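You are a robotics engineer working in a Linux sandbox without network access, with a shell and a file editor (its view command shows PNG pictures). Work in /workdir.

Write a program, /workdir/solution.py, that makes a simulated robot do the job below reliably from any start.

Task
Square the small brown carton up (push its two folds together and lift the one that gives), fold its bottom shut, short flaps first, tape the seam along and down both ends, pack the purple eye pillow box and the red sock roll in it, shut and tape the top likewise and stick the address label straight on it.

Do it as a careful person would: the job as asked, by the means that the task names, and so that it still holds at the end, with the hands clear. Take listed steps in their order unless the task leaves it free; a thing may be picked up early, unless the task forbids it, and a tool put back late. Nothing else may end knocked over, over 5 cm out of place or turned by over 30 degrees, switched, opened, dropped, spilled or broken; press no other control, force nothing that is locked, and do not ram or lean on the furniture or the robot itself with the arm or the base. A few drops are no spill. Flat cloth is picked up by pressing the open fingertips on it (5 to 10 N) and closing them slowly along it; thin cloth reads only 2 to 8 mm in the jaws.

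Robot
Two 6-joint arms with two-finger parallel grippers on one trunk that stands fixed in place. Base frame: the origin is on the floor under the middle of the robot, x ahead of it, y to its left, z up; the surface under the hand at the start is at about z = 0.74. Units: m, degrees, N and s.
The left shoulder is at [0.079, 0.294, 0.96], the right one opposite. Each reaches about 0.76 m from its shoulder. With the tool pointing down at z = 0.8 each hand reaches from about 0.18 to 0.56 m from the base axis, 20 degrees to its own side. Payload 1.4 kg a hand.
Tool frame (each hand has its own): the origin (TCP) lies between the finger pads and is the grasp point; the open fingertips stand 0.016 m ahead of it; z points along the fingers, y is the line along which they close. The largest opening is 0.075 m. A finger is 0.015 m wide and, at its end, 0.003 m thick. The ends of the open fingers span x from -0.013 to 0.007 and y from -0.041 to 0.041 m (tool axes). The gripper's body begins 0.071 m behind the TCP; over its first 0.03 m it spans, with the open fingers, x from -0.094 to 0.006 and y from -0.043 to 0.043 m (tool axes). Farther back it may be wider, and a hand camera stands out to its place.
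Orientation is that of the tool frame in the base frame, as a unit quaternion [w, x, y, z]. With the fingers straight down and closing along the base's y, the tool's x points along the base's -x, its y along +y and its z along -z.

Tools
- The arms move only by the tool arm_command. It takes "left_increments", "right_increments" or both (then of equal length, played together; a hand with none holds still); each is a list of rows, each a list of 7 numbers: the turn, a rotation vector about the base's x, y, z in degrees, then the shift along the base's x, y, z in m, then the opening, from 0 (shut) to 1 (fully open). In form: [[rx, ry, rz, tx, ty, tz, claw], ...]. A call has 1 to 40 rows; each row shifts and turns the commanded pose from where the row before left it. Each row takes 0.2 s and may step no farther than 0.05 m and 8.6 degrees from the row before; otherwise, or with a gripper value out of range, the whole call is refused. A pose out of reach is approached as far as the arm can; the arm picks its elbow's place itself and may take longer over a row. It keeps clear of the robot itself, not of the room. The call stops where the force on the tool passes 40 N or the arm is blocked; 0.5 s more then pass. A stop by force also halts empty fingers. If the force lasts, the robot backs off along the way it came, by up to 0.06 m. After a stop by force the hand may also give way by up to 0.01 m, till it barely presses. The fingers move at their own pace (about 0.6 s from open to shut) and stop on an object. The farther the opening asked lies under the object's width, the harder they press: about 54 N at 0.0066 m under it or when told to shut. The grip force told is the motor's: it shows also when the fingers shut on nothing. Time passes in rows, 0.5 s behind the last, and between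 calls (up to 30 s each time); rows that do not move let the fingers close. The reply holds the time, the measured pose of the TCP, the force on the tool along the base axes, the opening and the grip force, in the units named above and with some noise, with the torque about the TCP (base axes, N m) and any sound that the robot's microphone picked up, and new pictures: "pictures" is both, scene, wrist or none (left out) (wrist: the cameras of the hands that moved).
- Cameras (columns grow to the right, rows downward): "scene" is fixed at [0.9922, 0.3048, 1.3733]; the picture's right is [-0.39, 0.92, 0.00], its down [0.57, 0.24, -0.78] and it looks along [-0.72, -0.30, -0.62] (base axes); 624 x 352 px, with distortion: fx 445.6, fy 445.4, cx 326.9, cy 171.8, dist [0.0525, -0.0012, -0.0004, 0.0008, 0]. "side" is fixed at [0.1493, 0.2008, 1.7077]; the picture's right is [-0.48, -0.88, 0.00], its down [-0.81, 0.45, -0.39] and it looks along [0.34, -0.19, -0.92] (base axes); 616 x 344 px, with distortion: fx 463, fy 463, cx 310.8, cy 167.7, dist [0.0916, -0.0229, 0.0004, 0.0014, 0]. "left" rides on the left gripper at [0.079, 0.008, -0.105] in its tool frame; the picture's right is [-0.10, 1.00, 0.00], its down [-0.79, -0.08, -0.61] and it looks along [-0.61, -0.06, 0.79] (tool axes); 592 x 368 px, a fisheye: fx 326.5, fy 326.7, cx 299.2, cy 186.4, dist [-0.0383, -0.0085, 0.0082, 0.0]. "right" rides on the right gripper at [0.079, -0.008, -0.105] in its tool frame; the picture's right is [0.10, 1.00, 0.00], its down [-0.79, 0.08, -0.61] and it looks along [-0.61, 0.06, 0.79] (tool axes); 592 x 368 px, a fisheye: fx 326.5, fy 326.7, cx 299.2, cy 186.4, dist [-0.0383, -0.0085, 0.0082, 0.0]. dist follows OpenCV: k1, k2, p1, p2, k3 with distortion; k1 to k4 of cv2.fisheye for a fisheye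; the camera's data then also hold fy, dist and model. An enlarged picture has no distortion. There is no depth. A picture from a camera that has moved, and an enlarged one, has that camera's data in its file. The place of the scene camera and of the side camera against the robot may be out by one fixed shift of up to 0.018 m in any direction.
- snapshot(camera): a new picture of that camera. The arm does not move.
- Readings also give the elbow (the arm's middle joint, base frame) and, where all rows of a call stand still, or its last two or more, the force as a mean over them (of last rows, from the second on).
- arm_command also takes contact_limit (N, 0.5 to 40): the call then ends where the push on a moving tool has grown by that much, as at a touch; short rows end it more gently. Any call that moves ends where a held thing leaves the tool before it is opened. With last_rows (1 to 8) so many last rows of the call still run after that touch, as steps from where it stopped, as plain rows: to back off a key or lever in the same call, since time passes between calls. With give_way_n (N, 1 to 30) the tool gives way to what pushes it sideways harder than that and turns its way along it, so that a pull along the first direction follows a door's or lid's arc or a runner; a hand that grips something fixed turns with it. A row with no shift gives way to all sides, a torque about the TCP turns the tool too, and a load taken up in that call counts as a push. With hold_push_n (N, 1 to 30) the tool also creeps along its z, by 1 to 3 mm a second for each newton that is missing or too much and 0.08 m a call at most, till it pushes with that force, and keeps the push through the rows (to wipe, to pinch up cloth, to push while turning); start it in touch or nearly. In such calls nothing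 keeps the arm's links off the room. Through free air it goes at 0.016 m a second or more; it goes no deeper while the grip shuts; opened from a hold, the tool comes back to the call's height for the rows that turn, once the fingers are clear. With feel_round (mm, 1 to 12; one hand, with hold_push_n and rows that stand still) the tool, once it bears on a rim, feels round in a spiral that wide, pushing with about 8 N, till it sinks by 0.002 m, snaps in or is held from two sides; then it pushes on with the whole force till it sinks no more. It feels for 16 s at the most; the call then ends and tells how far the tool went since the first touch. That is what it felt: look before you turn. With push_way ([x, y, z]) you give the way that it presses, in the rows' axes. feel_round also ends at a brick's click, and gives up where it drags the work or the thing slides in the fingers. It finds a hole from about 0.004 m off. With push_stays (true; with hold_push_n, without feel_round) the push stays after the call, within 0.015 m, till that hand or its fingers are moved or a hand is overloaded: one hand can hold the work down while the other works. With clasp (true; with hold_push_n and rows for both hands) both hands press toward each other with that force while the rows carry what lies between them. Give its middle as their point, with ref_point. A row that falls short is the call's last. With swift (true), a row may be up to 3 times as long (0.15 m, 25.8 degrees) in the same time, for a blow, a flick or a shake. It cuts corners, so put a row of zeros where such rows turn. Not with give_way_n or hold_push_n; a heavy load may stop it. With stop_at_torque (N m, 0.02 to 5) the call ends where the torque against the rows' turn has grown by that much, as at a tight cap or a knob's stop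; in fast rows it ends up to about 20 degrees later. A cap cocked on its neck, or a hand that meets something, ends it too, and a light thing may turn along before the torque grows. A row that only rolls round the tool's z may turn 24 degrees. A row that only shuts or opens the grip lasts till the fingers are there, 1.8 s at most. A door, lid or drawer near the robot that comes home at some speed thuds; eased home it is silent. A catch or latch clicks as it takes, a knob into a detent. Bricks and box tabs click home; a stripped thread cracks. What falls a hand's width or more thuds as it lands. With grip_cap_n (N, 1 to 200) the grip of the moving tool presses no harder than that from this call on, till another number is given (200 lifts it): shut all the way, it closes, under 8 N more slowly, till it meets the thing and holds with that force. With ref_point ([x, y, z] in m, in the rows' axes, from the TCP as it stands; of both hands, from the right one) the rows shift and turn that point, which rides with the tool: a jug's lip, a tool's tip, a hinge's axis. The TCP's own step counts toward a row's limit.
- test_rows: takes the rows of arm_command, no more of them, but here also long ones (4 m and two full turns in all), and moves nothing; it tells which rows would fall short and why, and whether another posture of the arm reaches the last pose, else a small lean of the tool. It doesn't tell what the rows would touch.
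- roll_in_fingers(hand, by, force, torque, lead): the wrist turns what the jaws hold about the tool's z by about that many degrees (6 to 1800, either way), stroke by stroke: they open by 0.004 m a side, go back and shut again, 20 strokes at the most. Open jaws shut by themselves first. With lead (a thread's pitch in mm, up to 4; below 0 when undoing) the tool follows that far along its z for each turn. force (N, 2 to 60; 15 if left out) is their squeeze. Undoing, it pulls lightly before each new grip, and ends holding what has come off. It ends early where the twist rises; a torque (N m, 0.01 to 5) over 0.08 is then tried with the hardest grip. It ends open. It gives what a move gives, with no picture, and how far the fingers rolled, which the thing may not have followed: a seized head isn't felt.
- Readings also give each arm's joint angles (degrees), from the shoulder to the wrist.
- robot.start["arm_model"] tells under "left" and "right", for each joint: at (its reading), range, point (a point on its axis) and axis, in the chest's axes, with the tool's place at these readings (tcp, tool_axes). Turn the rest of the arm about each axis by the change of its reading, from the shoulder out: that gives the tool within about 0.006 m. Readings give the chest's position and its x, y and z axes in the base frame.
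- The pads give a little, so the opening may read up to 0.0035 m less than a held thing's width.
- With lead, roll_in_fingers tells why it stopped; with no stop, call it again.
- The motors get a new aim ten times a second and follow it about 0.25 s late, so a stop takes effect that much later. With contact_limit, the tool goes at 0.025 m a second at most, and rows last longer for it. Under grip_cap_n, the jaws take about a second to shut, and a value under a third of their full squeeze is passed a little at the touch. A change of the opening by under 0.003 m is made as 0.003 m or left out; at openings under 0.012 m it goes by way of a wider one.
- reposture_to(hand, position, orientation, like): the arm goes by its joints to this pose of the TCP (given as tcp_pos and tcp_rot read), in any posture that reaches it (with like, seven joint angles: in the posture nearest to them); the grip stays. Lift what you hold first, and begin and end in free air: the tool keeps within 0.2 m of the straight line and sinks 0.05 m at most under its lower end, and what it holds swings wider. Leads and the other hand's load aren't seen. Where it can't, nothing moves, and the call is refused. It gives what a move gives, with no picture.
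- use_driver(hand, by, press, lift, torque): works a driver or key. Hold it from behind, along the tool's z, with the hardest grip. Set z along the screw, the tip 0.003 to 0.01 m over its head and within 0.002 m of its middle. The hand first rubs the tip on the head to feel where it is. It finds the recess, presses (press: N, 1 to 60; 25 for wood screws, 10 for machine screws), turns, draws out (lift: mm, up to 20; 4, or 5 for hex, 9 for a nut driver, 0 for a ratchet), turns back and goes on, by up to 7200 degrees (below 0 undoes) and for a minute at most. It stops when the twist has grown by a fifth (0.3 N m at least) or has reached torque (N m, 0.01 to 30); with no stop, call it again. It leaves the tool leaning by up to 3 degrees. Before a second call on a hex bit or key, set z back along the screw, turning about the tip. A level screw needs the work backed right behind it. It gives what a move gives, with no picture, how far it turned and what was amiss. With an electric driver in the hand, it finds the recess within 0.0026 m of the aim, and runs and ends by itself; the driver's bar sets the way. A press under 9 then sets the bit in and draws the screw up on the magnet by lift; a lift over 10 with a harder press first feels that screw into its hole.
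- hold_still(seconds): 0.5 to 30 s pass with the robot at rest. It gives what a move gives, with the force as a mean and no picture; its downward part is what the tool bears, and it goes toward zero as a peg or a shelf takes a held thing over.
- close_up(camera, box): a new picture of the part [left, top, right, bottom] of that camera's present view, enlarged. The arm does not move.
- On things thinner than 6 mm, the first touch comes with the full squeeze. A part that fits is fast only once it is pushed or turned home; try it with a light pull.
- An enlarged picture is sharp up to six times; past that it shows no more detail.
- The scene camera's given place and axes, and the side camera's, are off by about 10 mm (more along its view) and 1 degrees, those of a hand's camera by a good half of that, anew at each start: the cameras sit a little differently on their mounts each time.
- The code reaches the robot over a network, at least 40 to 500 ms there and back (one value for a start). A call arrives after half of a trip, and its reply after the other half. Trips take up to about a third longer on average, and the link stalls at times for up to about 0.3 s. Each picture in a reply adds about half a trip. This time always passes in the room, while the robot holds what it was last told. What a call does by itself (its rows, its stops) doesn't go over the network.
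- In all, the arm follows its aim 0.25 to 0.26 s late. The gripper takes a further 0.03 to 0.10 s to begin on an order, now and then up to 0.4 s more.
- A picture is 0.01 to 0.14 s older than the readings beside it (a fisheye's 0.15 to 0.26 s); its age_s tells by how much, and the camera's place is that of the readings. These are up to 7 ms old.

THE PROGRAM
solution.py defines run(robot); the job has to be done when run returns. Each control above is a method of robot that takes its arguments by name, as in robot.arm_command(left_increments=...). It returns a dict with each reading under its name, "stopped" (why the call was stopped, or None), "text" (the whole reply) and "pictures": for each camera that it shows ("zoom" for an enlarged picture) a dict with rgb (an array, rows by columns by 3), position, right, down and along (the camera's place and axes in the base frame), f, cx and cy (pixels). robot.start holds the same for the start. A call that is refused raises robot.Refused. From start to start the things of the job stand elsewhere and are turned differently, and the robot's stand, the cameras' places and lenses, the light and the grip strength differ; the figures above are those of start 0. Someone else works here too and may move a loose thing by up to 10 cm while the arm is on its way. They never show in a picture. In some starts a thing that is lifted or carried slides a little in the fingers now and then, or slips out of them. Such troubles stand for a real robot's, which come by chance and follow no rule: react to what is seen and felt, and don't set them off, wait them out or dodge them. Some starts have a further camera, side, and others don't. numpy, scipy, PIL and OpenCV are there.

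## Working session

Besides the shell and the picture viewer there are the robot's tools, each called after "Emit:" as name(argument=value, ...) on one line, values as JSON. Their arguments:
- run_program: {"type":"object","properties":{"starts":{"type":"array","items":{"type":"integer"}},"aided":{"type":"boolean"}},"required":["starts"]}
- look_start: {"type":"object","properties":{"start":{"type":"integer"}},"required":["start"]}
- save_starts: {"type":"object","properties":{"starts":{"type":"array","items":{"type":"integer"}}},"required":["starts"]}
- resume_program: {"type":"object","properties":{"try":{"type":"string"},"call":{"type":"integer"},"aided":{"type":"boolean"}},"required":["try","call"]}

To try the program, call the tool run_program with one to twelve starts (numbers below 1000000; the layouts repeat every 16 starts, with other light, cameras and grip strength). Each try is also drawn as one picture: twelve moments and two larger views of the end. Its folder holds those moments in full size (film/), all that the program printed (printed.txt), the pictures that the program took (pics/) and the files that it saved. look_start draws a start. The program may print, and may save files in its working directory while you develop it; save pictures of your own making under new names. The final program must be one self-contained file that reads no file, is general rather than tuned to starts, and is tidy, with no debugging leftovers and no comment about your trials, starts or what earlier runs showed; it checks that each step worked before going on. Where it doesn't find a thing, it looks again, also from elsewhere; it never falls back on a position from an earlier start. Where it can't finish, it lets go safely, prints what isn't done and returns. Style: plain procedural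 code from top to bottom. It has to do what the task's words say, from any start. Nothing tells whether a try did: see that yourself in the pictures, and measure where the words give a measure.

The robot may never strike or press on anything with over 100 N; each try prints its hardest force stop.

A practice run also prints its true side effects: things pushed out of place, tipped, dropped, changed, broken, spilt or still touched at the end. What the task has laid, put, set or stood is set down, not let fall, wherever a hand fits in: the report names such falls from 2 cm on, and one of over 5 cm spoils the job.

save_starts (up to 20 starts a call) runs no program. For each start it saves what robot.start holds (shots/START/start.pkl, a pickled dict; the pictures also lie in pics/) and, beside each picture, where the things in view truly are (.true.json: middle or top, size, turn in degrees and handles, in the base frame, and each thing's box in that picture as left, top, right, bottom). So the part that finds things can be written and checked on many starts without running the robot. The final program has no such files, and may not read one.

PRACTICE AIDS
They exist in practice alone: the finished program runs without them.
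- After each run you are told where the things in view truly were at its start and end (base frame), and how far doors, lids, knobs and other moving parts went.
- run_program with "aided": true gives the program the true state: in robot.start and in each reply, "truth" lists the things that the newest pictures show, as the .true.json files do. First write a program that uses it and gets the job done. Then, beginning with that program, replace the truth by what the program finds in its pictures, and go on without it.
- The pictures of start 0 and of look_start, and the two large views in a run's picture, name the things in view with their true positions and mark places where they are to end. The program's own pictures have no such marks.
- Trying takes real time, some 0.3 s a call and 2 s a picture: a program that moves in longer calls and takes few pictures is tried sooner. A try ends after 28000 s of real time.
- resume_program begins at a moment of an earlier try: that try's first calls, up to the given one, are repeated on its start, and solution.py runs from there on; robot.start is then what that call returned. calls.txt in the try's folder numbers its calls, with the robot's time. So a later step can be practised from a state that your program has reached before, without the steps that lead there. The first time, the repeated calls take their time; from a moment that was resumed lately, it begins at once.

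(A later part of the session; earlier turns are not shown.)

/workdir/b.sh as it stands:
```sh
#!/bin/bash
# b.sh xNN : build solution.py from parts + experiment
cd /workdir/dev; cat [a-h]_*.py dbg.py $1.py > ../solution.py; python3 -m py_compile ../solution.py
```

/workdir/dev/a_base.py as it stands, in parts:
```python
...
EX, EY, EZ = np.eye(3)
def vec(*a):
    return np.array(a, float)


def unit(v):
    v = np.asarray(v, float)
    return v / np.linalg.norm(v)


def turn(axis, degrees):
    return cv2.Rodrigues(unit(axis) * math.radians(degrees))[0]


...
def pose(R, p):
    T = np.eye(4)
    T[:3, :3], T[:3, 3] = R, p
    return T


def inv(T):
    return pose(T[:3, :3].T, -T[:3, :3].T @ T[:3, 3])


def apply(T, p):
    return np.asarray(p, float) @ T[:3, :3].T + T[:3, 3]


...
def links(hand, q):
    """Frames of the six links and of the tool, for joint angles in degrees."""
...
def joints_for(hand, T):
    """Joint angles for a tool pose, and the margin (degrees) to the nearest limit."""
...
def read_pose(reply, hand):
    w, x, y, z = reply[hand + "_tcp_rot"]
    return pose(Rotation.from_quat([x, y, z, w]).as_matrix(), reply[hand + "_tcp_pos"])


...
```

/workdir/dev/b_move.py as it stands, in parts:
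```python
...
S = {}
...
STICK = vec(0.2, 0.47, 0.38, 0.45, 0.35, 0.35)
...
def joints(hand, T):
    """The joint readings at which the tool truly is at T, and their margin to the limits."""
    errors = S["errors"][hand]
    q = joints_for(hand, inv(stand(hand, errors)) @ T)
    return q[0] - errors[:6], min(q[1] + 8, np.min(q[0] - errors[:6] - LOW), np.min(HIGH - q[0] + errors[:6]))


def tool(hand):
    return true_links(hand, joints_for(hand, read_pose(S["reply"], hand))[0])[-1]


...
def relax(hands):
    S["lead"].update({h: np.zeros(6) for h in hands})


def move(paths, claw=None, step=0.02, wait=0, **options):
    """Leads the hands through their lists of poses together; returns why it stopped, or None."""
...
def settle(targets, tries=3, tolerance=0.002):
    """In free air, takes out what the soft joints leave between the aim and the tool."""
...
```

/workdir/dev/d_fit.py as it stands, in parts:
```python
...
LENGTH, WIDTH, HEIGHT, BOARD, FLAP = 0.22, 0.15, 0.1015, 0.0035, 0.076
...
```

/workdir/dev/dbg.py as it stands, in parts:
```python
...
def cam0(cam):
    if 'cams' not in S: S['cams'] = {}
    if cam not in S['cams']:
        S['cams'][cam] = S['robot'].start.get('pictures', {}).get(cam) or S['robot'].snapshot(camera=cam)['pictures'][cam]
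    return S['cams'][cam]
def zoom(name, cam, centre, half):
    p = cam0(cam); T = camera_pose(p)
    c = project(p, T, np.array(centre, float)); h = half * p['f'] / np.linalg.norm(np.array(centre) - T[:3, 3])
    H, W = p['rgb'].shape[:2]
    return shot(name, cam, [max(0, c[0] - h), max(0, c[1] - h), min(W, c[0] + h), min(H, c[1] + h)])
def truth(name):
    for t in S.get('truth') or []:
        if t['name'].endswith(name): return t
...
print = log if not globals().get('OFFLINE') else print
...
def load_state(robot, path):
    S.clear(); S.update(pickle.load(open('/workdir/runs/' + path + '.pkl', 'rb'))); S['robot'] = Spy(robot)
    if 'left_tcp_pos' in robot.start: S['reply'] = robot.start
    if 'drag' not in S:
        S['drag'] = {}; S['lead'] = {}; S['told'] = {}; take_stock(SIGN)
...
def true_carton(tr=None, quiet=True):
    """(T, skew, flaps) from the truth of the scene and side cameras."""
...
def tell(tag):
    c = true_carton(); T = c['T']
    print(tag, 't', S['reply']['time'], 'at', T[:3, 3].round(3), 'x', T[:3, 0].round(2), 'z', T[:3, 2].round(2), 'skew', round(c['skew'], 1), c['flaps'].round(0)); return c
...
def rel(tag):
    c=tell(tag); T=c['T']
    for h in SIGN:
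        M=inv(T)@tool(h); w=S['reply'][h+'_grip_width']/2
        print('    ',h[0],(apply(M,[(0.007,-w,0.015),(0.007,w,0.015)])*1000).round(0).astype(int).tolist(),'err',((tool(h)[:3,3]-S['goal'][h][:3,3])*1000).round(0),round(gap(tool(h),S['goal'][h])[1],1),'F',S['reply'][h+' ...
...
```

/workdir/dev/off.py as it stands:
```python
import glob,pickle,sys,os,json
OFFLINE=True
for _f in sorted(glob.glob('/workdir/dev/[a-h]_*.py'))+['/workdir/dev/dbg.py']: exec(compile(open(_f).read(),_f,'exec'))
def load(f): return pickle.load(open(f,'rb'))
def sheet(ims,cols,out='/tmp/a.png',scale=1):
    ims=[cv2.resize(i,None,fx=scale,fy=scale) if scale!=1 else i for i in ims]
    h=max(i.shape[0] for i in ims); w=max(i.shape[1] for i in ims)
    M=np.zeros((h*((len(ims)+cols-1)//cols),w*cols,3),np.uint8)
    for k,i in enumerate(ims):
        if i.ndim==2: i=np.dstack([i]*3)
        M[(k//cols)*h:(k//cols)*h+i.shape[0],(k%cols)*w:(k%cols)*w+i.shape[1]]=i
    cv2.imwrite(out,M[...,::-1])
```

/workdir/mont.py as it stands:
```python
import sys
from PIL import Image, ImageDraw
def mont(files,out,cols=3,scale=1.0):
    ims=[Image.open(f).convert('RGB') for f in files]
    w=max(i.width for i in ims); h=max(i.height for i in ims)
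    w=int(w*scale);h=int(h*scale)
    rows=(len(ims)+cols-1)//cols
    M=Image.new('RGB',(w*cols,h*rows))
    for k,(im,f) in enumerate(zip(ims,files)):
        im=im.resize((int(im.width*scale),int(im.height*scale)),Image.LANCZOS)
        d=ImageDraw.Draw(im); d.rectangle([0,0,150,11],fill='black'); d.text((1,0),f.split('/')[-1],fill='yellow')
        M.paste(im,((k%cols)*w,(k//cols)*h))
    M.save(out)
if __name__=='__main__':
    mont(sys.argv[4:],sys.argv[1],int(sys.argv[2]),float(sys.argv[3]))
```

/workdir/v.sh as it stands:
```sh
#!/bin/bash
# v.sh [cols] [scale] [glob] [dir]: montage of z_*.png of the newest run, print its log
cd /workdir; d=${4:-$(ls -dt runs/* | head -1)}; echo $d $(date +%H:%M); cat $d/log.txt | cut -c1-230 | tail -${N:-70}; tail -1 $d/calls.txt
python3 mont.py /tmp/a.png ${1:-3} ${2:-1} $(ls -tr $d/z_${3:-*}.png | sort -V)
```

Emit:
resume_program(try="046_start0", call=256, aided=true)

```text
start 0: the program ran to its end; ended at 325 s after 24 calls; force stops 0; side effects: mail carton back bottom is still touched; mail carton front bottom is still touched; mail gun is still touched; picture: runs/047_start0/film.png
truly, at the start (base frame, m): small brown carton middle [0.44, 0.015, 0.742], turned -90.0 degrees; purple eye pillow box middle [0.338, 0.28, 0.758], turned -84.0 degrees; small brown carton inside top [0.395, 0.015, 0.818], turned -90.0 degrees; red sock roll middle [0.37, -0.32, 0.76], turned -86.0 degrees; address label middle [0.52, 0.305, 0.815], turned -90.0 degrees; small brown carton back bottom flap middle [0.351, -0.135, 0.751], turned to 0.0 degrees (shut 90.0, open 0.0); small brown carton back wall middle [0.44, -0.135, 0.751], turned to 178.0 degrees (shut 90.0, open 0.0); small brown carton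 front bottom flap middle [0.351, 0.015, 0.742], turned to 0.0 degrees (shut 90.0, open 0.0); small brown carton left bottom flap middle [0.355, 0.05, 0.748], turned to 0.0 degrees (shut 90.0, open 0.0); small brown carton left wall middle [0.44, 0.05, 0.748], turned to 2.0 degrees (shut 90.0, open 0.0); label feeder middle [0.546, 0.305, 0.777], turned -90.0 degrees; small brown carton back top flap middle [0.529, -0.135, 0.751], turned to 0.0 degrees (shut 90.0, open 0.0); small brown carton right top flap middle [0.525, -0.17, 0.744], turned to -0.0 degrees (shut 90.0, open 0.0); small brown carton left top flap middle [0.525, 0.05, 0.748], turned to 0.0 degrees (shut 90.0, open 0.0); small brown carton front top flap middle [0.529, 0.015, 0.742], turned to 0.0 degrees (shut 90.0, open 0.0); red tape gun middle [0.459, -0.448, 0.769], turned 5.0 degrees
truly, at the end (base frame, m): small brown carton middle [0.367, -0.087, 0.866], turned -45.0 degrees; purple eye pillow box middle [0.338, 0.28, 0.758], turned -84.0 degrees; small brown carton inside top [0.422, -0.033, 0.911], turned -45.0 degrees; red sock roll middle [0.37, -0.32, 0.76], turned -86.0 degrees; address label middle [0.52, 0.305, 0.815], turned -90.0 degrees; small brown carton left bottom flap middle [0.371, 0.016, 0.913], turned to 90.0 degrees (shut 90.0, open 0.0); small brown carton front bottom flap middle [0.394, -0.06, 0.917], turned to 90.2 degrees (shut 90.0, open 0.0); small brown carton back bottom flap middle [0.453, -0.01, 0.917], turned to 90.3 degrees (shut 90.0, open 0.0); red tape gun middle [0.604, -0.214, 0.995], turned 136.0 degrees; small brown carton left wall middle [0.345, 0.044, 0.866], turned to 87.6 degrees (shut 90.0, open 0.0); small brown carton back wall middle [0.48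, 0.017, 0.866], turned to 92.4 degrees (shut 90.0, open 0.0); small brown carton right bottom flap middle [0.477, -0.086, 0.913], turned to 90.0 degrees (shut 90.0, open 0.0); small brown carton left top flap middle [0.346, 0.044, 0.782], turned to 1.3 degrees (shut 90.0, open 0.0); small brown carton right wall middle [0.503, -0.114, 0.866], turned to 87.6 degrees (shut 90.0, open 0.0); small brown carton front top flap middle [0.368, -0.087, 0.778], turned to 0.1 degrees (shut 90.0, open 0.0); small brown carton back top flap middle [0.48, 0.016, 0.778], turned to 1.6 degrees (shut 90.0, open 0.0)
truly, parts that move: small brown carton back bottom flap turns from 90 (shut) to 0 (open) degrees: 0 at the start, -2 to 90.3 on the way, 90.3 at the end; small brown carton back wall turns from 90 (shut) to 0 (open) degrees: 178 at the start, 92.3 to 178 on the way, 92.4 at the end; small brown carton front bottom flap turns from 90 (shut) to 0 (open) degrees: 0 at the start, -0.3 to 90.3 on the way, 90.2 at the end; small brown carton left bottom flap turns from 90 (shut) to 0 (open) degrees: 0 at the start, 0 to 150 on the way, 90 at the end; small brown carton left wall turns from 90 (shut) to 0 (open) degrees: 2 at the start, 2 to 87.7 on the way, 87.6 at the end; small brown carton back top flap turns from 90 (shut) to 0 (open) degrees: 0 at the start, 0 to 4 on the way, 1.6 at the end; small brown carton right top flap turns from 90 (shut) to 0 (open) degrees: -0 at the start, -0 to -0 on the way, -0 at the end; small brown carton left top flap turns from 90 (shut) to 0 (open) degrees: 0 at the start, 0 to 1.3 on the way, 1.3 at the end
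```

```bash
cd /workdir && N=48 ./v.sh 3 0.9
```

```text
runs/047_start0 22:57
park r t 292.6 p [ 0.4649 -0.5203  0.7636] err [-1.9 -4.4 -8.4] 0.8 F [3.9, -3.1, -2.0] w 0.0218 m 25 
{'name': 'red tape gun', 'centre': [0.477, -0.464, 0.769], 'size': [0.307, 0.125, 0.058], 'yaw': 61.0, 'tilt': 0, 'foot_top_z': [0.74, 0.798], 'handles': [[0.447, -0.554, 0.769]]}
(array([-37.9125,  56.7115,  74.6552,  49.3873,  76.9524,  78.6158]), np.float64(38.612717574918584))
at r t 310.9 p [ 0.4698 -0.5122  0.7612] err [ 0.2 -0.8 -0.8] 0.2 F [-1.8, 2.0, 0.3] w 0.0598 m 39 
up r t 315.7 p [ 0.4652 -0.5171  0.8887] err [ -4.4  -5.7 -23.3] 3.4 F [4.3, -2.4, -6.0] w 0.0218 m 13 
-60 (array([-12.1868,  60.4516,  60.738 , -12.5553,  22.163 ,  40.0948]), np.float64(20.163032062434496))
-40 (array([-9.1238, 43.8138, 71.7406, -3.3393, 29.267 , 17.9536]), np.float64(27.266973792220597))
-20 (array([-3.6342, 27.155 , 85.7691, -2.3449, 39.1766,  1.1689]), np.float64(37.1766324118054))
0 (array([  5.0191,  11.9492, 100.8446,  -5.9686,  52.2279, -13.3262]), np.float64(50.227939144689955))
vert r t 324.4 p [ 0.6082 -0.2064  1.0452] err [0.7 0.1 1.4] 0.2 F [1.8, -0.7, -5.1] w 0.0218 m 37 
{'name': 'red tape gun', 'centre': [0.604, -0.214, 0.995], 'size': [0.307, 0.125, 0.058], 'yaw': 136.0, 'tilt': 90, 'foot_top_z': [0.829, 1.161], 'handles': [[0.616, -0.226, 1.088]]} [ 0.603  -0.2126  0.996 ]
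STATE state time 324.4
280 325.0 s close_up
```

View /tmp/a.png

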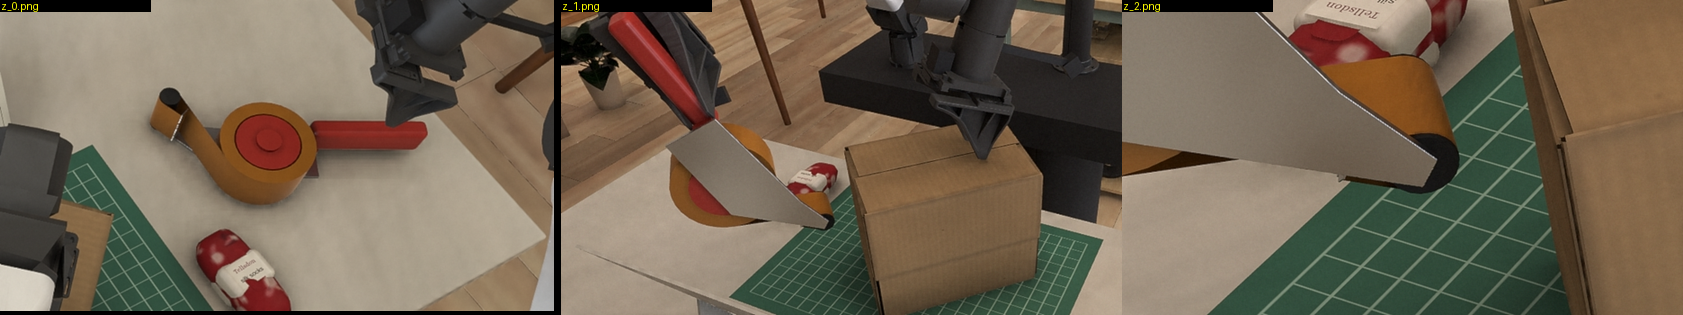

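```bash
cd /workdir && cat > dev/x27.py <<'EOF'
ROLLER=vec(0.141,-0.0495,0)
def gun_at(p,f,g):
    f=unit(f); u=-EZ*math.cos(math.radians(g))-f*math.sin(math.radians(g)); w=np.cross(EZ,f); R=np.column_stack([u,np.cross(w,u),w])
    return pose(R,np.array(p)-R@ROLLER)
def run(robot):
    load_state(robot,'047_start0/state'); cam0('scene'); cam0('side'); H=S['H']
    T=S['carton']['T']; f=T[:3,0]*np.sign(T[1,0]); top=T[:3,3]+EZ*(HEIGHT/2+BOARD/2); w=np.cross(EZ,f); n=[0]
    def go(s,z,g,pic=True):
        move({'right':gun_at(top+f*s+EZ*z,f,g)@H},step=0.006)
        r=apply(tool('right')@inv(H),ROLLER)-top; c=true_carton(); t=truth('tape gun')
        print(n[0],(s,z,g),'roller',(vec(r@f,r@w,r[2])*1000).round(0),'F',(np.array(S['reply']['right_wrist_force'])@np.c_[f,w,EZ]).round(1),'carton',((c['T'][:3,3]-T[:3,3])@np.c_[f,w,EZ]*1000).round(0),c['flaps'].round(0),'slip',t and ((t['centre']-(tool('right')@inv(H))[:3,3])*1000).round(0))
        if pic: zoom(n[0],'scene',top+f*(s*0.8-0.01)+EZ*(z*0.5),0.085)
        n[0]+=1
    for a in ((-0.13,-0.04,-20),(-0.115,-0.04,-20),(-0.1,-0.04,-20),(-0.1,-0.02,-20),(-0.105,0.0,-20),(-0.1,0.01,-15),(-0.09,0.0,-10),(-0.07,-0.005,0),(-0.04,-0.005,0),(-0.04,0.04,0)): go(*a)
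    print([t['name'] for t in S['truth'] if 'carton' not in t['name']])
EOF
./b.sh x27
```

```text
(no output)
```

Emit:
resume_program(try="047_start0", call=280, aided=true)

```text
start 0: the program ran to its end; ended at 352 s after 42 calls; force stops 0; side effects: mail carton back bottom is still touched; mail carton front bottom is still touched; mail gun is still touched; picture: runs/048_start0/film.png
truly, at the start (base frame, m): small brown carton middle [0.44, 0.015, 0.742], turned -90.0 degrees; purple eye pillow box middle [0.338, 0.28, 0.758], turned -84.0 degrees; small brown carton inside top [0.395, 0.015, 0.818], turned -90.0 degrees; red sock roll middle [0.37, -0.32, 0.76], turned -86.0 degrees; address label middle [0.52, 0.305, 0.815], turned -90.0 degrees; small brown carton back bottom flap middle [0.351, -0.135, 0.751], turned to 0.0 degrees (shut 90.0, open 0.0); small brown carton back wall middle [0.44, -0.135, 0.751], turned to 178.0 degrees (shut 90.0, open 0.0); small brown carton front bottom flap middle [0.351, 0.015, 0.742], turned to 0.0 degrees (shut 90.0, open 0.0); small brown carton left bottom flap middle [0.355, 0.05, 0.748], turned to 0.0 degrees (shut 90.0, open 0.0); small brown carton left wall middle [0.44, 0.05, 0.748], turned to 2.0 degrees (shut 90.0, open 0.0); label feeder middle [0.546, 0.305, 0.777], turned -90.0 degrees; small brown carton back top flap middle [0.529, -0.135, 0.751], turned to 0.0 degrees (shut 90.0, open 0.0); small brown carton right top flap middle [0.525, -0.17, 0.744], turned to -0.0 degrees (shut 90.0, open 0.0); small brown carton left top flap middle [0.525, 0.05, 0.748], turned to 0.0 degrees (shut 90.0, open 0.0); small brown carton front top flap middle [0.529, 0.015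, 0.742], turned to 0.0 degrees (shut 90.0, open 0.0); red tape gun middle [0.459, -0.448, 0.769], turned 5.0 degrees
truly, at the end (base frame, m): small brown carton middle [0.367, -0.087, 0.866], turned -45.0 degrees; purple eye pillow box middle [0.338, 0.28, 0.758], turned -84.0 degrees; small brown carton inside top [0.422, -0.033, 0.911], turned -45.0 degrees; red sock roll middle [0.37, -0.32, 0.76], turned -86.0 degrees; address label middle [0.52, 0.305, 0.815], turned -90.0 degrees; small brown carton left bottom flap middle [0.371, 0.016, 0.913], turned to 90.0 degrees (shut 90.0, open 0.0); small brown carton front bottom flap middle [0.394, -0.06, 0.917], turned to 90.2 degrees (shut 90.0, open 0.0); small brown carton back bottom flap middle [0.453, -0.01, 0.917], turned to 90.3 degrees (shut 90.0, open 0.0); red tape gun middle [0.475, -0.096, 1.101], turned 173.0 degrees; small brown carton left wall middle [0.345, 0.044, 0.866], turned to 87.6 degrees (shut 90.0, open 0.0); small brown carton back wall middle [0.48, 0.017, 0.866], turned to 92.4 degrees (shut 90.0, open 0.0); small brown carton right bottom flap middle [0.477, -0.086, 0.913], turned to 90.0 degrees (shut 90.0, open 0.0); small brown carton left top flap middle [0.345, 0.044, 0.782], turned to 1.3 degrees (shut 90.0, open 0.0); small brown carton right wall middle [0.503, -0.114, 0.866], turned to 87.6 degrees (shut 90.0, open 0.0); small brown carton back top flap middle [0.48, 0.016, 0.778], turned to 1.5 degrees (shut 90.0, open 0.0); small brown carton right top flap middle [0.503, -0.114, 0.782], turned to -0.0 degrees (shut 90.0, open 0.0)
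truly, parts that move: small brown carton back bottom flap turns from 90 (shut) to 0 (open) degrees: 0 at the start, 0 to 90.3 on the way, 90.3 at the end; small brown carton back wall turns from 90 (shut) to 0 (open) degrees: 178 at the start, 92.4 to 178 on the way, 92.4 at the end; small brown carton front bottom flap turns from 90 (shut) to 0 (open) degrees: 0 at the start, 0 to 90.3 on the way, 90.2 at the end; small brown carton left bottom flap turns from 90 (shut) to 0 (open) degrees: 0 at the start, 0 to 90 on the way, 90 at the end; small brown carton left wall turns from 90 (shut) to 0 (open) degrees: 2 at the start, 2 to 87.6 on the way, 87.6 at the end; small brown carton back top flap turns from 90 (shut) to 0 (open) degrees: 0 at the start, 0 to 1.7 on the way, 1.5 at the end; small brown carton right top flap turns from 90 (shut) to 0 (open) degrees: -0 at the start, -0 to -0 on the way, -0 at the end; small brown carton left top flap turns from 90 (shut) to 0 (open) degrees: 0 at the start, 0 to 1.3 on the way, 1.3 at the end
```

```bash
cd /workdir && N=48 ./v.sh 4 0.65
```

```text
runs/048_start0 23:00
0 (-0.13, -0.04, -20) roller [-130.   -1.  -38.] F [-6.7 -5.2 -2.7] carton [ 0.  0. -0.] [90. 90. 90. 90.  0.  1.  2. -0.] slip [ 2. -1. -1.]
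1 (-0.115, -0.04, -20) roller [-129.   -3.  -38.] F [-6.6 -3.5 -2.5] carton [ 0.  0. -0.] [90. 90. 90. 90.  0.  1.  2. -0.] slip [ 1. -3. -0.]
2 (-0.1, -0.04, -20) roller [-128.   -7.  -37.] F [-5.4 -1.8 -3.3] carton [ 0.  0. -0.] [90. 90. 90. 90.  0.  1.  2. -0.] slip [ 2. -3. -1.]
3 (-0.1, -0.02, -20) roller [-128.   -6.  -22.] F [-1.1  1.2 -8. ] carton [ 0.  0. -0.] [90. 90. 90. 90.  0.  1.  2. -0.] slip [ 2. -3. -0.]
4 (-0.105, 0.0, -20) roller [-126.   -5.    1.] F [ 0.9  1.8 -6.2] carton [ 0.  0. -0.] [90. 90. 90. 90.  0.  1.  2. -0.] slip [ 1. -2.  0.]
5 (-0.1, 0.01, -15) roller [-98.   2.  11.] F [-1.8 -3.2 -3.9] carton [ 0.  0. -0.] [90. 90. 90. 90.  0.  1.  2. -0.] slip [ 1. -1.  0.]
6 (-0.09, 0.0, -10) roller [-86.  -0.  10.] F [-4.  -3.6  0.2] carton [ 0.  0. -0.] [90. 90. 90. 90.  0.  1.  2. -0.] slip [ 1. -1.  1.]
7 (-0.07, -0.005, 0) roller [-65.  -5.  10.] F [-4.2 -4.8  1.6] carton [ 0.  0. -0.] [90. 90. 90. 90.  0.  1.  2. -0.] slip [ 0. -1.  1.]
8 (-0.04, -0.005, 0) roller [-37.  -4.  10.] F [-3.1 -3.1  0.5] carton [ 0.  0. -0.] [90. 90. 90. 90.  0.  1.  2. -0.] slip [ 1. -1.  2.]
9 (-0.04, 0.04, 0) roller [-30.  10.  40.] F [ 1.6  4.  -7.5] carton [ 0.  0. -0.] [90. 90. 90. 90.  0.  1.  2. -0.] slip [-0. -1.  2.]
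['purple eye pillow box', 'red sock roll', 'address label', 'red tape gun']
322 351.9 s close_up
```

View /tmp/a.png

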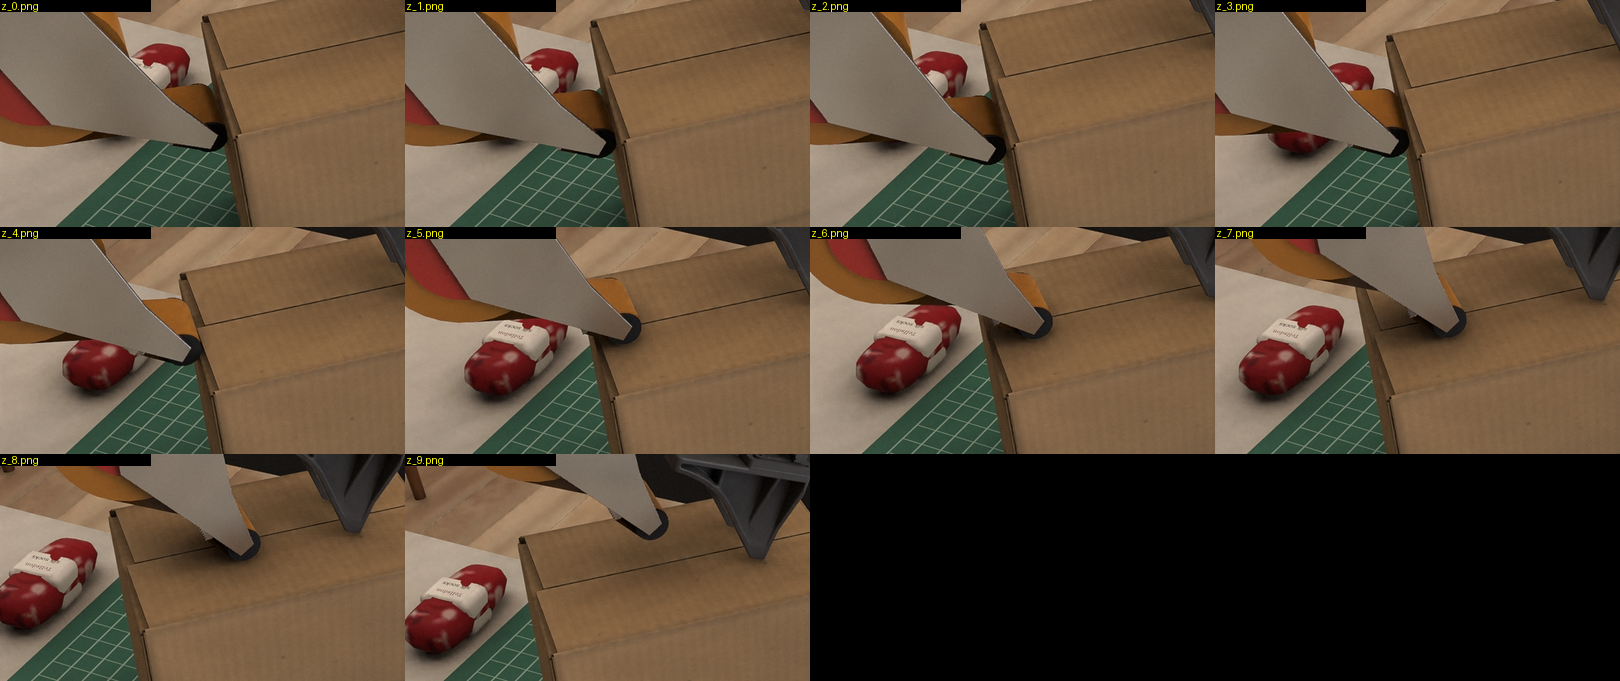

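```bash
cd /workdir && cat > dev/x27.py <<'EOF'
ROLLER=vec(0.141,-0.0495,0)
def gun_at(p,f,g):
    f=unit(f); u=-EZ*math.cos(math.radians(g))-f*math.sin(math.radians(g)); w=np.cross(EZ,f); R=np.column_stack([u,np.cross(w,u),w])
    return pose(R,np.array(p)-R@ROLLER)
def run(robot):
    load_state(robot,'047_start0/state'); cam0('scene'); cam0('side'); H=S['H']
    T=S['carton']['T']; f=T[:3,0]*np.sign(T[1,0]); top=T[:3,3]+EZ*(HEIGHT/2+BOARD/2); w=np.cross(EZ,f); n=[0]
    def go(s,z,g,pic=True,step=0.006,firm=0):
        move({'right':gun_at(top+f*s+EZ*z,f,g)@H},step=step)
        if firm: settle({'right':S['goal']['right']})
        G=tool('right')@inv(H); r=apply(G,ROLLER)-top; c=true_carton(); t=truth('tape gun')
        print(n[0],(s,z,g),'roller',(vec(r@f,r@w,r[2])*1000).round(0),'g',round(math.degrees(math.atan2(-G[:3,0]@f,-G[2,0]))),'F',(np.array(S['reply']['right_wrist_force'])@np.c_[f,w,EZ]).round(1),'carton',((c['T'][:3,3]-T[:3,3])@np.c_[f,w,EZ]*1000).round(0),c['flaps'][:4].round(0),'slip',t and ((t['centre']-G[:3,3])*1000).round(0))
        if pic: zoom(n[0],'scene',top+f*(-0.06)+EZ*0.01,0.085)
        n[0]+=1
    go(-0.16,0.04,-20,0,0.02)
    for g in (0,-30,-50,-62):
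        go(-0.07,0.035,g,0,0.02,1); go(-0.07,-0.035,g); go(-0.02,-0.035,g); go(-0.02,0.04,g); relax(['right'])
    print([t['name'] for t in S['truth'] if 'carton' not in t['name']])
EOF
./b.sh x27
```

```text
(no output)
```

Emit:
resume_program(try="047_start0", call=280, aided=true)

```text
start 0: the program ran to its end; ended at 391 s after 72 calls; force stops 0; side effects: mail carton back bottom is still touched; mail carton front bottom is still touched; mail gun is still touched; picture: runs/049_start0/film.png
truly, at the start (base frame, m): small brown carton middle [0.44, 0.015, 0.742], turned -90.0 degrees; purple eye pillow box middle [0.338, 0.28, 0.758], turned -84.0 degrees; small brown carton inside top [0.395, 0.015, 0.818], turned -90.0 degrees; red sock roll middle [0.37, -0.32, 0.76], turned -86.0 degrees; address label middle [0.52, 0.305, 0.815], turned -90.0 degrees; small brown carton back bottom flap middle [0.351, -0.135, 0.751], turned to 0.0 degrees (shut 90.0, open 0.0); small brown carton back wall middle [0.44, -0.135, 0.751], turned to 178.0 degrees (shut 90.0, open 0.0); small brown carton front bottom flap middle [0.351, 0.015, 0.742], turned to 0.0 degrees (shut 90.0, open 0.0); small brown carton left bottom flap middle [0.355, 0.05, 0.748], turned to 0.0 degrees (shut 90.0, open 0.0); small brown carton left wall middle [0.44, 0.05, 0.748], turned to 2.0 degrees (shut 90.0, open 0.0); label feeder middle [0.546, 0.305, 0.777], turned -90.0 degrees; small brown carton back top flap middle [0.529, -0.135, 0.751], turned to 0.0 degrees (shut 90.0, open 0.0); small brown carton right top flap middle [0.525, -0.17, 0.744], turned to -0.0 degrees (shut 90.0, open 0.0); small brown carton left top flap middle [0.525, 0.05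, 0.748], turned to 0.0 degrees (shut 90.0, open 0.0); small brown carton front top flap middle [0.529, 0.015, 0.742], turned to 0.0 degrees (shut 90.0, open 0.0); red tape gun middle [0.459, -0.448, 0.769], turned 5.0 degrees
truly, at the end (base frame, m): small brown carton middle [0.369, -0.085, 0.866], turned -45.0 degrees; purple eye pillow box middle [0.338, 0.28, 0.758], turned -84.0 degrees; small brown carton inside top [0.423, -0.03, 0.911], turned -45.0 degrees; red sock roll middle [0.37, -0.32, 0.76], turned -86.0 degrees; address label middle [0.52, 0.305, 0.815], turned -90.0 degrees; small brown carton left bottom flap middle [0.372, 0.018, 0.913], turned to 90.1 degrees (shut 90.0, open 0.0); small brown carton front bottom flap middle [0.396, -0.058, 0.917], turned to 90.3 degrees (shut 90.0, open 0.0); red tape gun middle [0.537, -0.163, 0.987], turned 149.0 degrees; small brown carton back bottom flap middle [0.454, -0.007, 0.917], turned to 90.3 degrees (shut 90.0, open 0.0); small brown carton left wall middle [0.345, 0.046, 0.866], turned to 87.6 degrees (shut 90.0, open 0.0); small brown carton back wall middle [0.481, 0.02, 0.866], turned to 92.4 degrees (shut 90.0, open 0.0); small brown carton right bottom flap middle [0.478, -0.083, 0.913], turned to 90.3 degrees (shut 90.0, open 0.0); small brown carton left top flap middle [0.346, 0.046, 0.782], turned to 1.2 degrees (shut 90.0, open 0.0); small brown carton right wall middle [0.505, -0.111, 0.866], turned to 87.6 degrees (shut 90.0, open 0.0); small brown carton back top flap middle [0.48, 0.019, 0.778], turned to 2.7 degrees (shut 90.0, open 0.0); small brown carton right top flap middle [0.504, -0.111, 0.782], turned to -0.0 degrees (shut 90.0, open 0.0)
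truly, parts that move: small brown carton back bottom flap turns from 90 (shut) to 0 (open) degrees: 0 at the start, 0 to 90.3 on the way, 90.3 at the end; small brown carton back wall turns from 90 (shut) to 0 (open) degrees: 178 at the start, 92.4 to 178 on the way, 92.4 at the end; small brown carton front bottom flap turns from 90 (shut) to 0 (open) degrees: 0 at the start, 0 to 90.3 on the way, 90.3 at the end; small brown carton left bottom flap turns from 90 (shut) to 0 (open) degrees: 0 at the start, 0 to 90.1 on the way, 90.1 at the end; small brown carton left wall turns from 90 (shut) to 0 (open) degrees: 2 at the start, 2 to 87.6 on the way, 87.6 at the end; small brown carton back top flap turns from 90 (shut) to 0 (open) degrees: 0 at the start, 0 to 2.9 on the way, 2.7 at the end; small brown carton right top flap turns from 90 (shut) to 0 (open) degrees: -0 at the start, -0 to -0 on the way, -0 at the end; small brown carton left top flap turns from 90 (shut) to 0 (open) degrees: 0 at the start, 0 to 1.3 on the way, 1.2 at the end
```

```bash
cd /workdir && N=48 ./v.sh 3 0.7
```

```text
runs/049_start0 23:03
0 (-0.16, 0.04, -20) roller [-161.   -1.   42.] g -20 F [ 6.8  5.1 -8.3] carton [ 0.  0. -0.] [90. 90. 90. 90.] slip [ 1. -2.  1.]
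1 (-0.07, 0.035, 0) roller [-70.   1.  36.] g 0 F [ 0.2  1.6 -2. ] carton [ 0.  0. -0.] [90. 90. 90. 90.] slip [-0. -1.  2.]
  ! 10 334.4 heard: rip
2 (-0.07, -0.035, 0) roller [-85. -37.  11.] g 4 F [-2.5 -3.7  5.4] carton [ 0.  0. -0.] [90. 90. 90. 90.] slip [ 1. -1.  3.]
3 (-0.02, -0.035, 0) roller [-37. -36.  11.] g 4 F [-3.1 -3.3  2.2] carton [ 0.  0. -0.] [90. 90. 90. 90.] slip [ 1. -1.  3.]
4 (-0.02, 0.04, 0) roller [-19.   3.  37.] g 0 F [ 2.3  2.3 -8.2] carton [ 0.  0. -0.] [90. 90. 90. 90.] slip [ 0. -1.  2.]
5 (-0.07, 0.035, -30) roller [-68.  -0.  35.] g -30 F [-3.4 -2.4 -4. ] carton [-0. -0. -0.] [90. 90. 90. 90.] slip [ 1. -2. -1.]
  ! 27 350.9 heard: rip
6 (-0.07, -0.035, -30) roller [-69. -10.   8.] g -30 F [-2.4  0.3  4.9] carton [-0. -0. -0.] [90. 90. 90. 90.] slip [-0. -3.  4.]
7 (-0.02, -0.035, -30) roller [-58. -30.   9.] g -24 F [-8.  -0.8  6.4] carton [-0. -0. -0.] [90. 90. 90. 90.] slip [-2. -9.  4.]
  ! 35 358.6 heard: rip
8 (-0.02, 0.04, -30) roller [-18.   0.  41.] g -31 F [ 0.4  1.4 -7.9] carton [0. 0. 0.] [90. 90. 90. 90.] slip [-2. -7.  3.]
9 (-0.07, 0.035, -50) roller [-71.  -0.  34.] g -50 F [ 3.5  2.  -5.6] carton [ 0.  0. -0.] [90. 90. 90. 90.] slip [-2. -5.  1.]
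  ! 43 366.0 heard: snap
10 (-0.07, -0.035, -50) roller [-70.  -2.   9.] g -53 F [-2.1 -0.7  6. ] carton [ 0.  0. -0.] [90. 90. 90. 90.] slip [-2. -9.  4.]
11 (-0.02, -0.035, -50) roller [-54. -19.   8.] g -49 F [-10.5  -0.6   5.2] carton [ 0. -1.  0.] [90. 90. 90. 90.] slip [ -2. -14.   5.]
12 (-0.02, 0.04, -50) roller [-22.  -2.  39.] g -51 F [ 0.3  0.1 -6.5] carton [ 0. -1. -0.] [90. 90. 90. 90.] slip [ -3. -11.   3.]
13 (-0.07, 0.035, -62) roller [-70.   0.  38.] g -62 F [-2.8 -3.8 -7.1] carton [ 0. -1. -0.] [90. 90. 90. 90.] slip [-3. -9.  1.]
14 (-0.07, -0.035, -62) roller [-70.  -1.  13.] g -65 F [-1.6 -0.2  4.2] carton [ 0. -1. -0.] [90. 90. 90. 90.] slip [ -3. -12.   4.]
15 (-0.02, -0.035, -62) roller [-56. -15.  13.] g -61 F [-11.2   1.6   4.2] carton [ 1. -2. -0.] [90. 90. 90. 90.] slip [ -2. -15.   3.]
16 (-0.02, 0.04, -62) roller [-19.  -2.  46.] g -63 F [ 0.8  2.3 -8.2] carton [ 1. -2. -0.] [90. 90. 90. 90.] slip [ -3. -12.   2.]
['purple eye pillow box', 'red sock roll', 'address label', 'red tape gun']
352 391.1 s close_up
```

View /tmp/a.png

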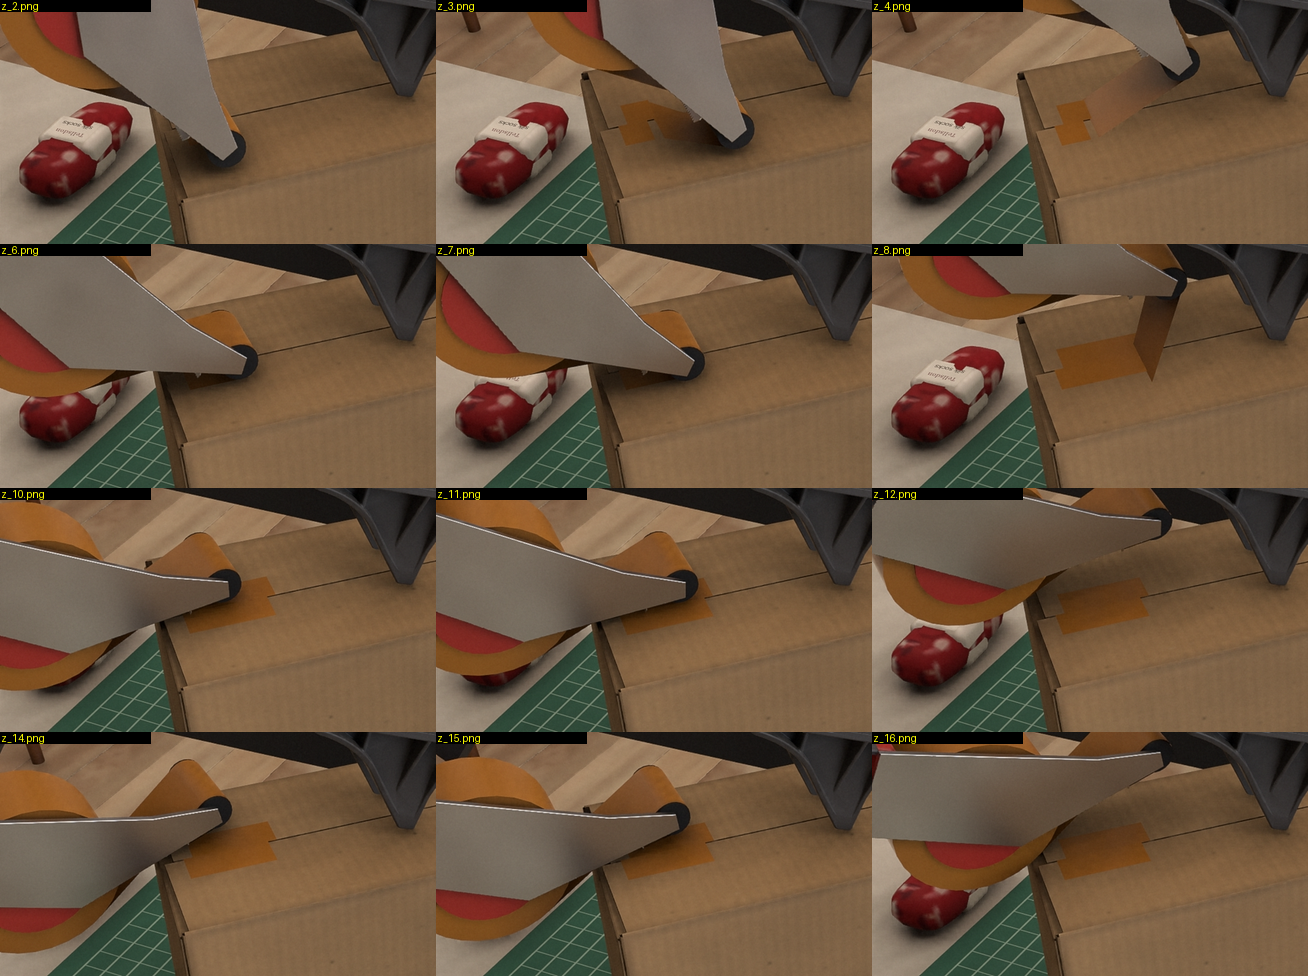

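```bash
cd /workdir
cat > dev/x27.py <<'EOF'
ROLLER=vec(0.141,-0.0495,0)
def gun_at(p,f,g):
    f=unit(f); u=-EZ*math.cos(math.radians(g))-f*math.sin(math.radians(g)); w=np.cross(EZ,f); R=np.column_stack([u,np.cross(w,u),w])
    return pose(R,np.array(p)-R@ROLLER)
def run(robot):
    load_state(robot,'047_start0/state'); cam0('scene'); cam0('side'); H=S['H']
    T=S['carton']['T']; f=T[:3,0]*np.sign(T[1,0]); top=T[:3,3]+EZ*(HEIGHT/2+BOARD/2); w=np.cross(EZ,f); rec=[]
    def note(kind):
        r=S['reply']; h='right'
        rec.append((kind,joints_for(h,S['told'][h])[0]-STICK*S['drag'][h],joints_for(h,read_pose(r,h))[0],np.r_[r[h+'_wrist_force'],r[h+'_moment']]))
    def go(P,kind,step=0.03):
        move({'right':P},step=step,wait=2); note(kind)
    relax(['right'])
    go(gun_at(top-f*0.18+EZ*0.06,f,-20)@H,'free')
    for g,side in ((-50,0),(-20,20),(0,-20),(30,0),(0,20),(-30,-25),(-60,10),(-20,0)):
        P=gun_at(top-f*0.2+EZ*0.07,f,g)@H; P[:3,:3]=turn(f,side)@P[:3,:3]
        if joints('right',P)[1]>8: go(P,'free')
    for g in (-20,0,20):
        go(gun_at(top-f*0.08+EZ*0.04,f,g)@H,'free'); settle({'right':S['goal']['right']})
        for z in (0.02,0.0,-0.012,0.02): go(gun_at(top-f*0.08+EZ*z,f,g)@H,'top' if z<0.01 else 'free',0.008)
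        relax(['right']); go(gun_at(top-f*0.08+EZ*0.06,f,g)@H,'free')
    go(gun_at(top-f*0.18+EZ*0.06,f,-20)@H,'free')
    for g in (-20,-45):
        go(gun_at(top-f*0.16-EZ*0.04,f,g)@H,'free'); settle({'right':S['goal']['right']})
        for s in (-0.135,-0.105,-0.085,-0.14): go(gun_at(top+f*s-EZ*0.04,f,g)@H,'wall' if s>-0.12 else 'free',0.008)
    pickle.dump(dict(rec=rec,H=H,f=f),open('rec.pkl','wb')); tell('end')
EOF
./b.sh x27; cat > dev/t21.py <<'EOF'
from off import *
D=load(sorted(glob.glob('/workdir/runs/*/rec.pkl'))[-1]); H,f=D['H'],D['f']; h='right'
ROLLER=vec(0.141,-0.0495,0)
def jp(q,p):
    a=apply(links(h,q)[-1],p); return np.array([(apply(links(h,q+d*1e-3)[-1],p)-a)/math.radians(1e-3) for d in np.eye(6)])
rec=D['rec']; con=[k for k,r in enumerate(rec) if r[0]!='free']; pr=apply(inv(H),ROLLER)
def res(x,show=False):
    K=np.r_[80,80,80,x[:3]]; W=x[3]; com=apply(inv(H),x[4:7]); off=x[7:13]; F=dict(zip(con,x[13:].reshape(-1,3))); out=[]
    for k,(kind,c,q,w) in enumerate(rec):
        tau=jp(q,com)@(-EZ*W); n=np.zeros(3)
        if k in F:
            n=(EZ if kind=='top' else -f); Fk=F[k]; tau=tau+jp(q,pr)@Fk; out.append((Fk-n*(Fk@n))*0.4)
        out.append(c-q+np.degrees(tau/K)-off); out.append((w[:3]+EZ*W-F.get(k,0))/10)
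        if show: print(kind,(c-q).round(1),out[-2].round(1),np.round(F.get(k,0),1),(w[:3]+EZ*W).round(1))
    return np.concatenate(out)
x=least_squares(res,np.r_[20,10,10,5,0.02,0,0,np.zeros(6+3*len(con))]).x; res(x,True); print(x[:13].round(3))
EOF
```

```text
(no output)
```

Emit:
resume_program(try="047_start0", call=280, aided=true)

```text
start 0: the program ran to its end; ended at 402 s after 51 calls; force stops 0; side effects: mail carton back bottom is still touched; mail carton front bottom is still touched; mail gun is still touched; picture: runs/050_start0/film.png
truly, at the start (base frame, m): small brown carton middle [0.44, 0.015, 0.742], turned -90.0 degrees; purple eye pillow box middle [0.338, 0.28, 0.758], turned -84.0 degrees; small brown carton inside top [0.395, 0.015, 0.818], turned -90.0 degrees; red sock roll middle [0.37, -0.32, 0.76], turned -86.0 degrees; address label middle [0.52, 0.305, 0.815], turned -90.0 degrees; small brown carton back bottom flap middle [0.351, -0.135, 0.751], turned to 0.0 degrees (shut 90.0, open 0.0); small brown carton back wall middle [0.44, -0.135, 0.751], turned to 178.0 degrees (shut 90.0, open 0.0); small brown carton front bottom flap middle [0.351, 0.015, 0.742], turned to 0.0 degrees (shut 90.0, open 0.0); small brown carton left bottom flap middle [0.355, 0.05, 0.748], turned to 0.0 degrees (shut 90.0, open 0.0); small brown carton left wall middle [0.44, 0.05, 0.748], turned to 2.0 degrees (shut 90.0, open 0.0); label feeder middle [0.546, 0.305, 0.777], turned -90.0 degrees; small brown carton back top flap middle [0.529, -0.135, 0.751], turned to 0.0 degrees (shut 90.0, open 0.0); small brown carton right top flap middle [0.525, -0.17, 0.744], turned to -0.0 degrees (shut 90.0, open 0.0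); small brown carton left top flap middle [0.525, 0.05, 0.748], turned to 0.0 degrees (shut 90.0, open 0.0); small brown carton front top flap middle [0.529, 0.015, 0.742], turned to 0.0 degrees (shut 90.0, open 0.0); red tape gun middle [0.459, -0.448, 0.769], turned 5.0 degrees
truly, at the end (base frame, m): small brown carton middle [0.367, -0.087, 0.866], turned -45.0 degrees; purple eye pillow box middle [0.338, 0.28, 0.758], turned -84.0 degrees; small brown carton inside top [0.422, -0.033, 0.911], turned -45.0 degrees; red sock roll middle [0.37, -0.32, 0.76], turned -86.0 degrees; address label middle [0.52, 0.305, 0.815], turned -90.0 degrees; small brown carton left bottom flap middle [0.371, 0.016, 0.913], turned to 90.0 degrees (shut 90.0, open 0.0); small brown carton front bottom flap middle [0.394, -0.06, 0.917], turned to 89.8 degrees (shut 90.0, open 0.0); small brown carton back bottom flap middle [0.453, -0.01, 0.917], turned to 90.3 degrees (shut 90.0, open 0.0); red tape gun middle [0.613, -0.227, 0.94], turned 137.0 degrees; small brown carton left wall middle [0.345, 0.044, 0.866], turned to 87.6 degrees (shut 90.0, open 0.0); small brown carton back wall middle [0.48, 0.017, 0.866], turned to 92.4 degrees (shut 90.0, open 0.0); small brown carton right bottom flap middle [0.477, -0.086, 0.913], turned to 90.1 degrees (shut 90.0, open 0.0); small brown carton left top flap middle [0.346, 0.044, 0.782], turned to 1.2 degrees (shut 90.0, open 0.0); small brown carton right wall middle [0.503, -0.114, 0.866], turned to 87.6 degrees (shut 90.0, open 0.0); small brown carton back top flap middle [0.48, 0.017, 0.778], turned to 1.6 degrees (shut 90.0, open 0.0); small brown carton right top flap middle [0.503, -0.114, 0.782], turned to -0.0 degrees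 (shut 90.0, open 0.0)
truly, parts that move: small brown carton back bottom flap turns from 90 (shut) to 0 (open) degrees: 0 at the start, 0 to 90.3 on the way, 90.3 at the end; small brown carton back wall turns from 90 (shut) to 0 (open) degrees: 178 at the start, 92.4 to 178 on the way, 92.4 at the end; small brown carton front bottom flap turns from 90 (shut) to 0 (open) degrees: 0 at the start, 0 to 90.3 on the way, 89.8 at the end; small brown carton left bottom flap turns from 90 (shut) to 0 (open) degrees: 0 at the start, 0 to 90 on the way, 90 at the end; small brown carton left wall turns from 90 (shut) to 0 (open) degrees: 2 at the start, 2 to 87.6 on the way, 87.6 at the end; small brown carton back top flap turns from 90 (shut) to 0 (open) degrees: 0 at the start, 0 to 1.6 on the way, 1.6 at the end; small brown carton right top flap turns from 90 (shut) to 0 (open) degrees: -0 at the start, -0 to -0 on the way, -0 at the end; small brown carton left top flap turns from 90 (shut) to 0 (open) degrees: 0 at the start, 0 to 1.3 on the way, 1.2 at the end
```

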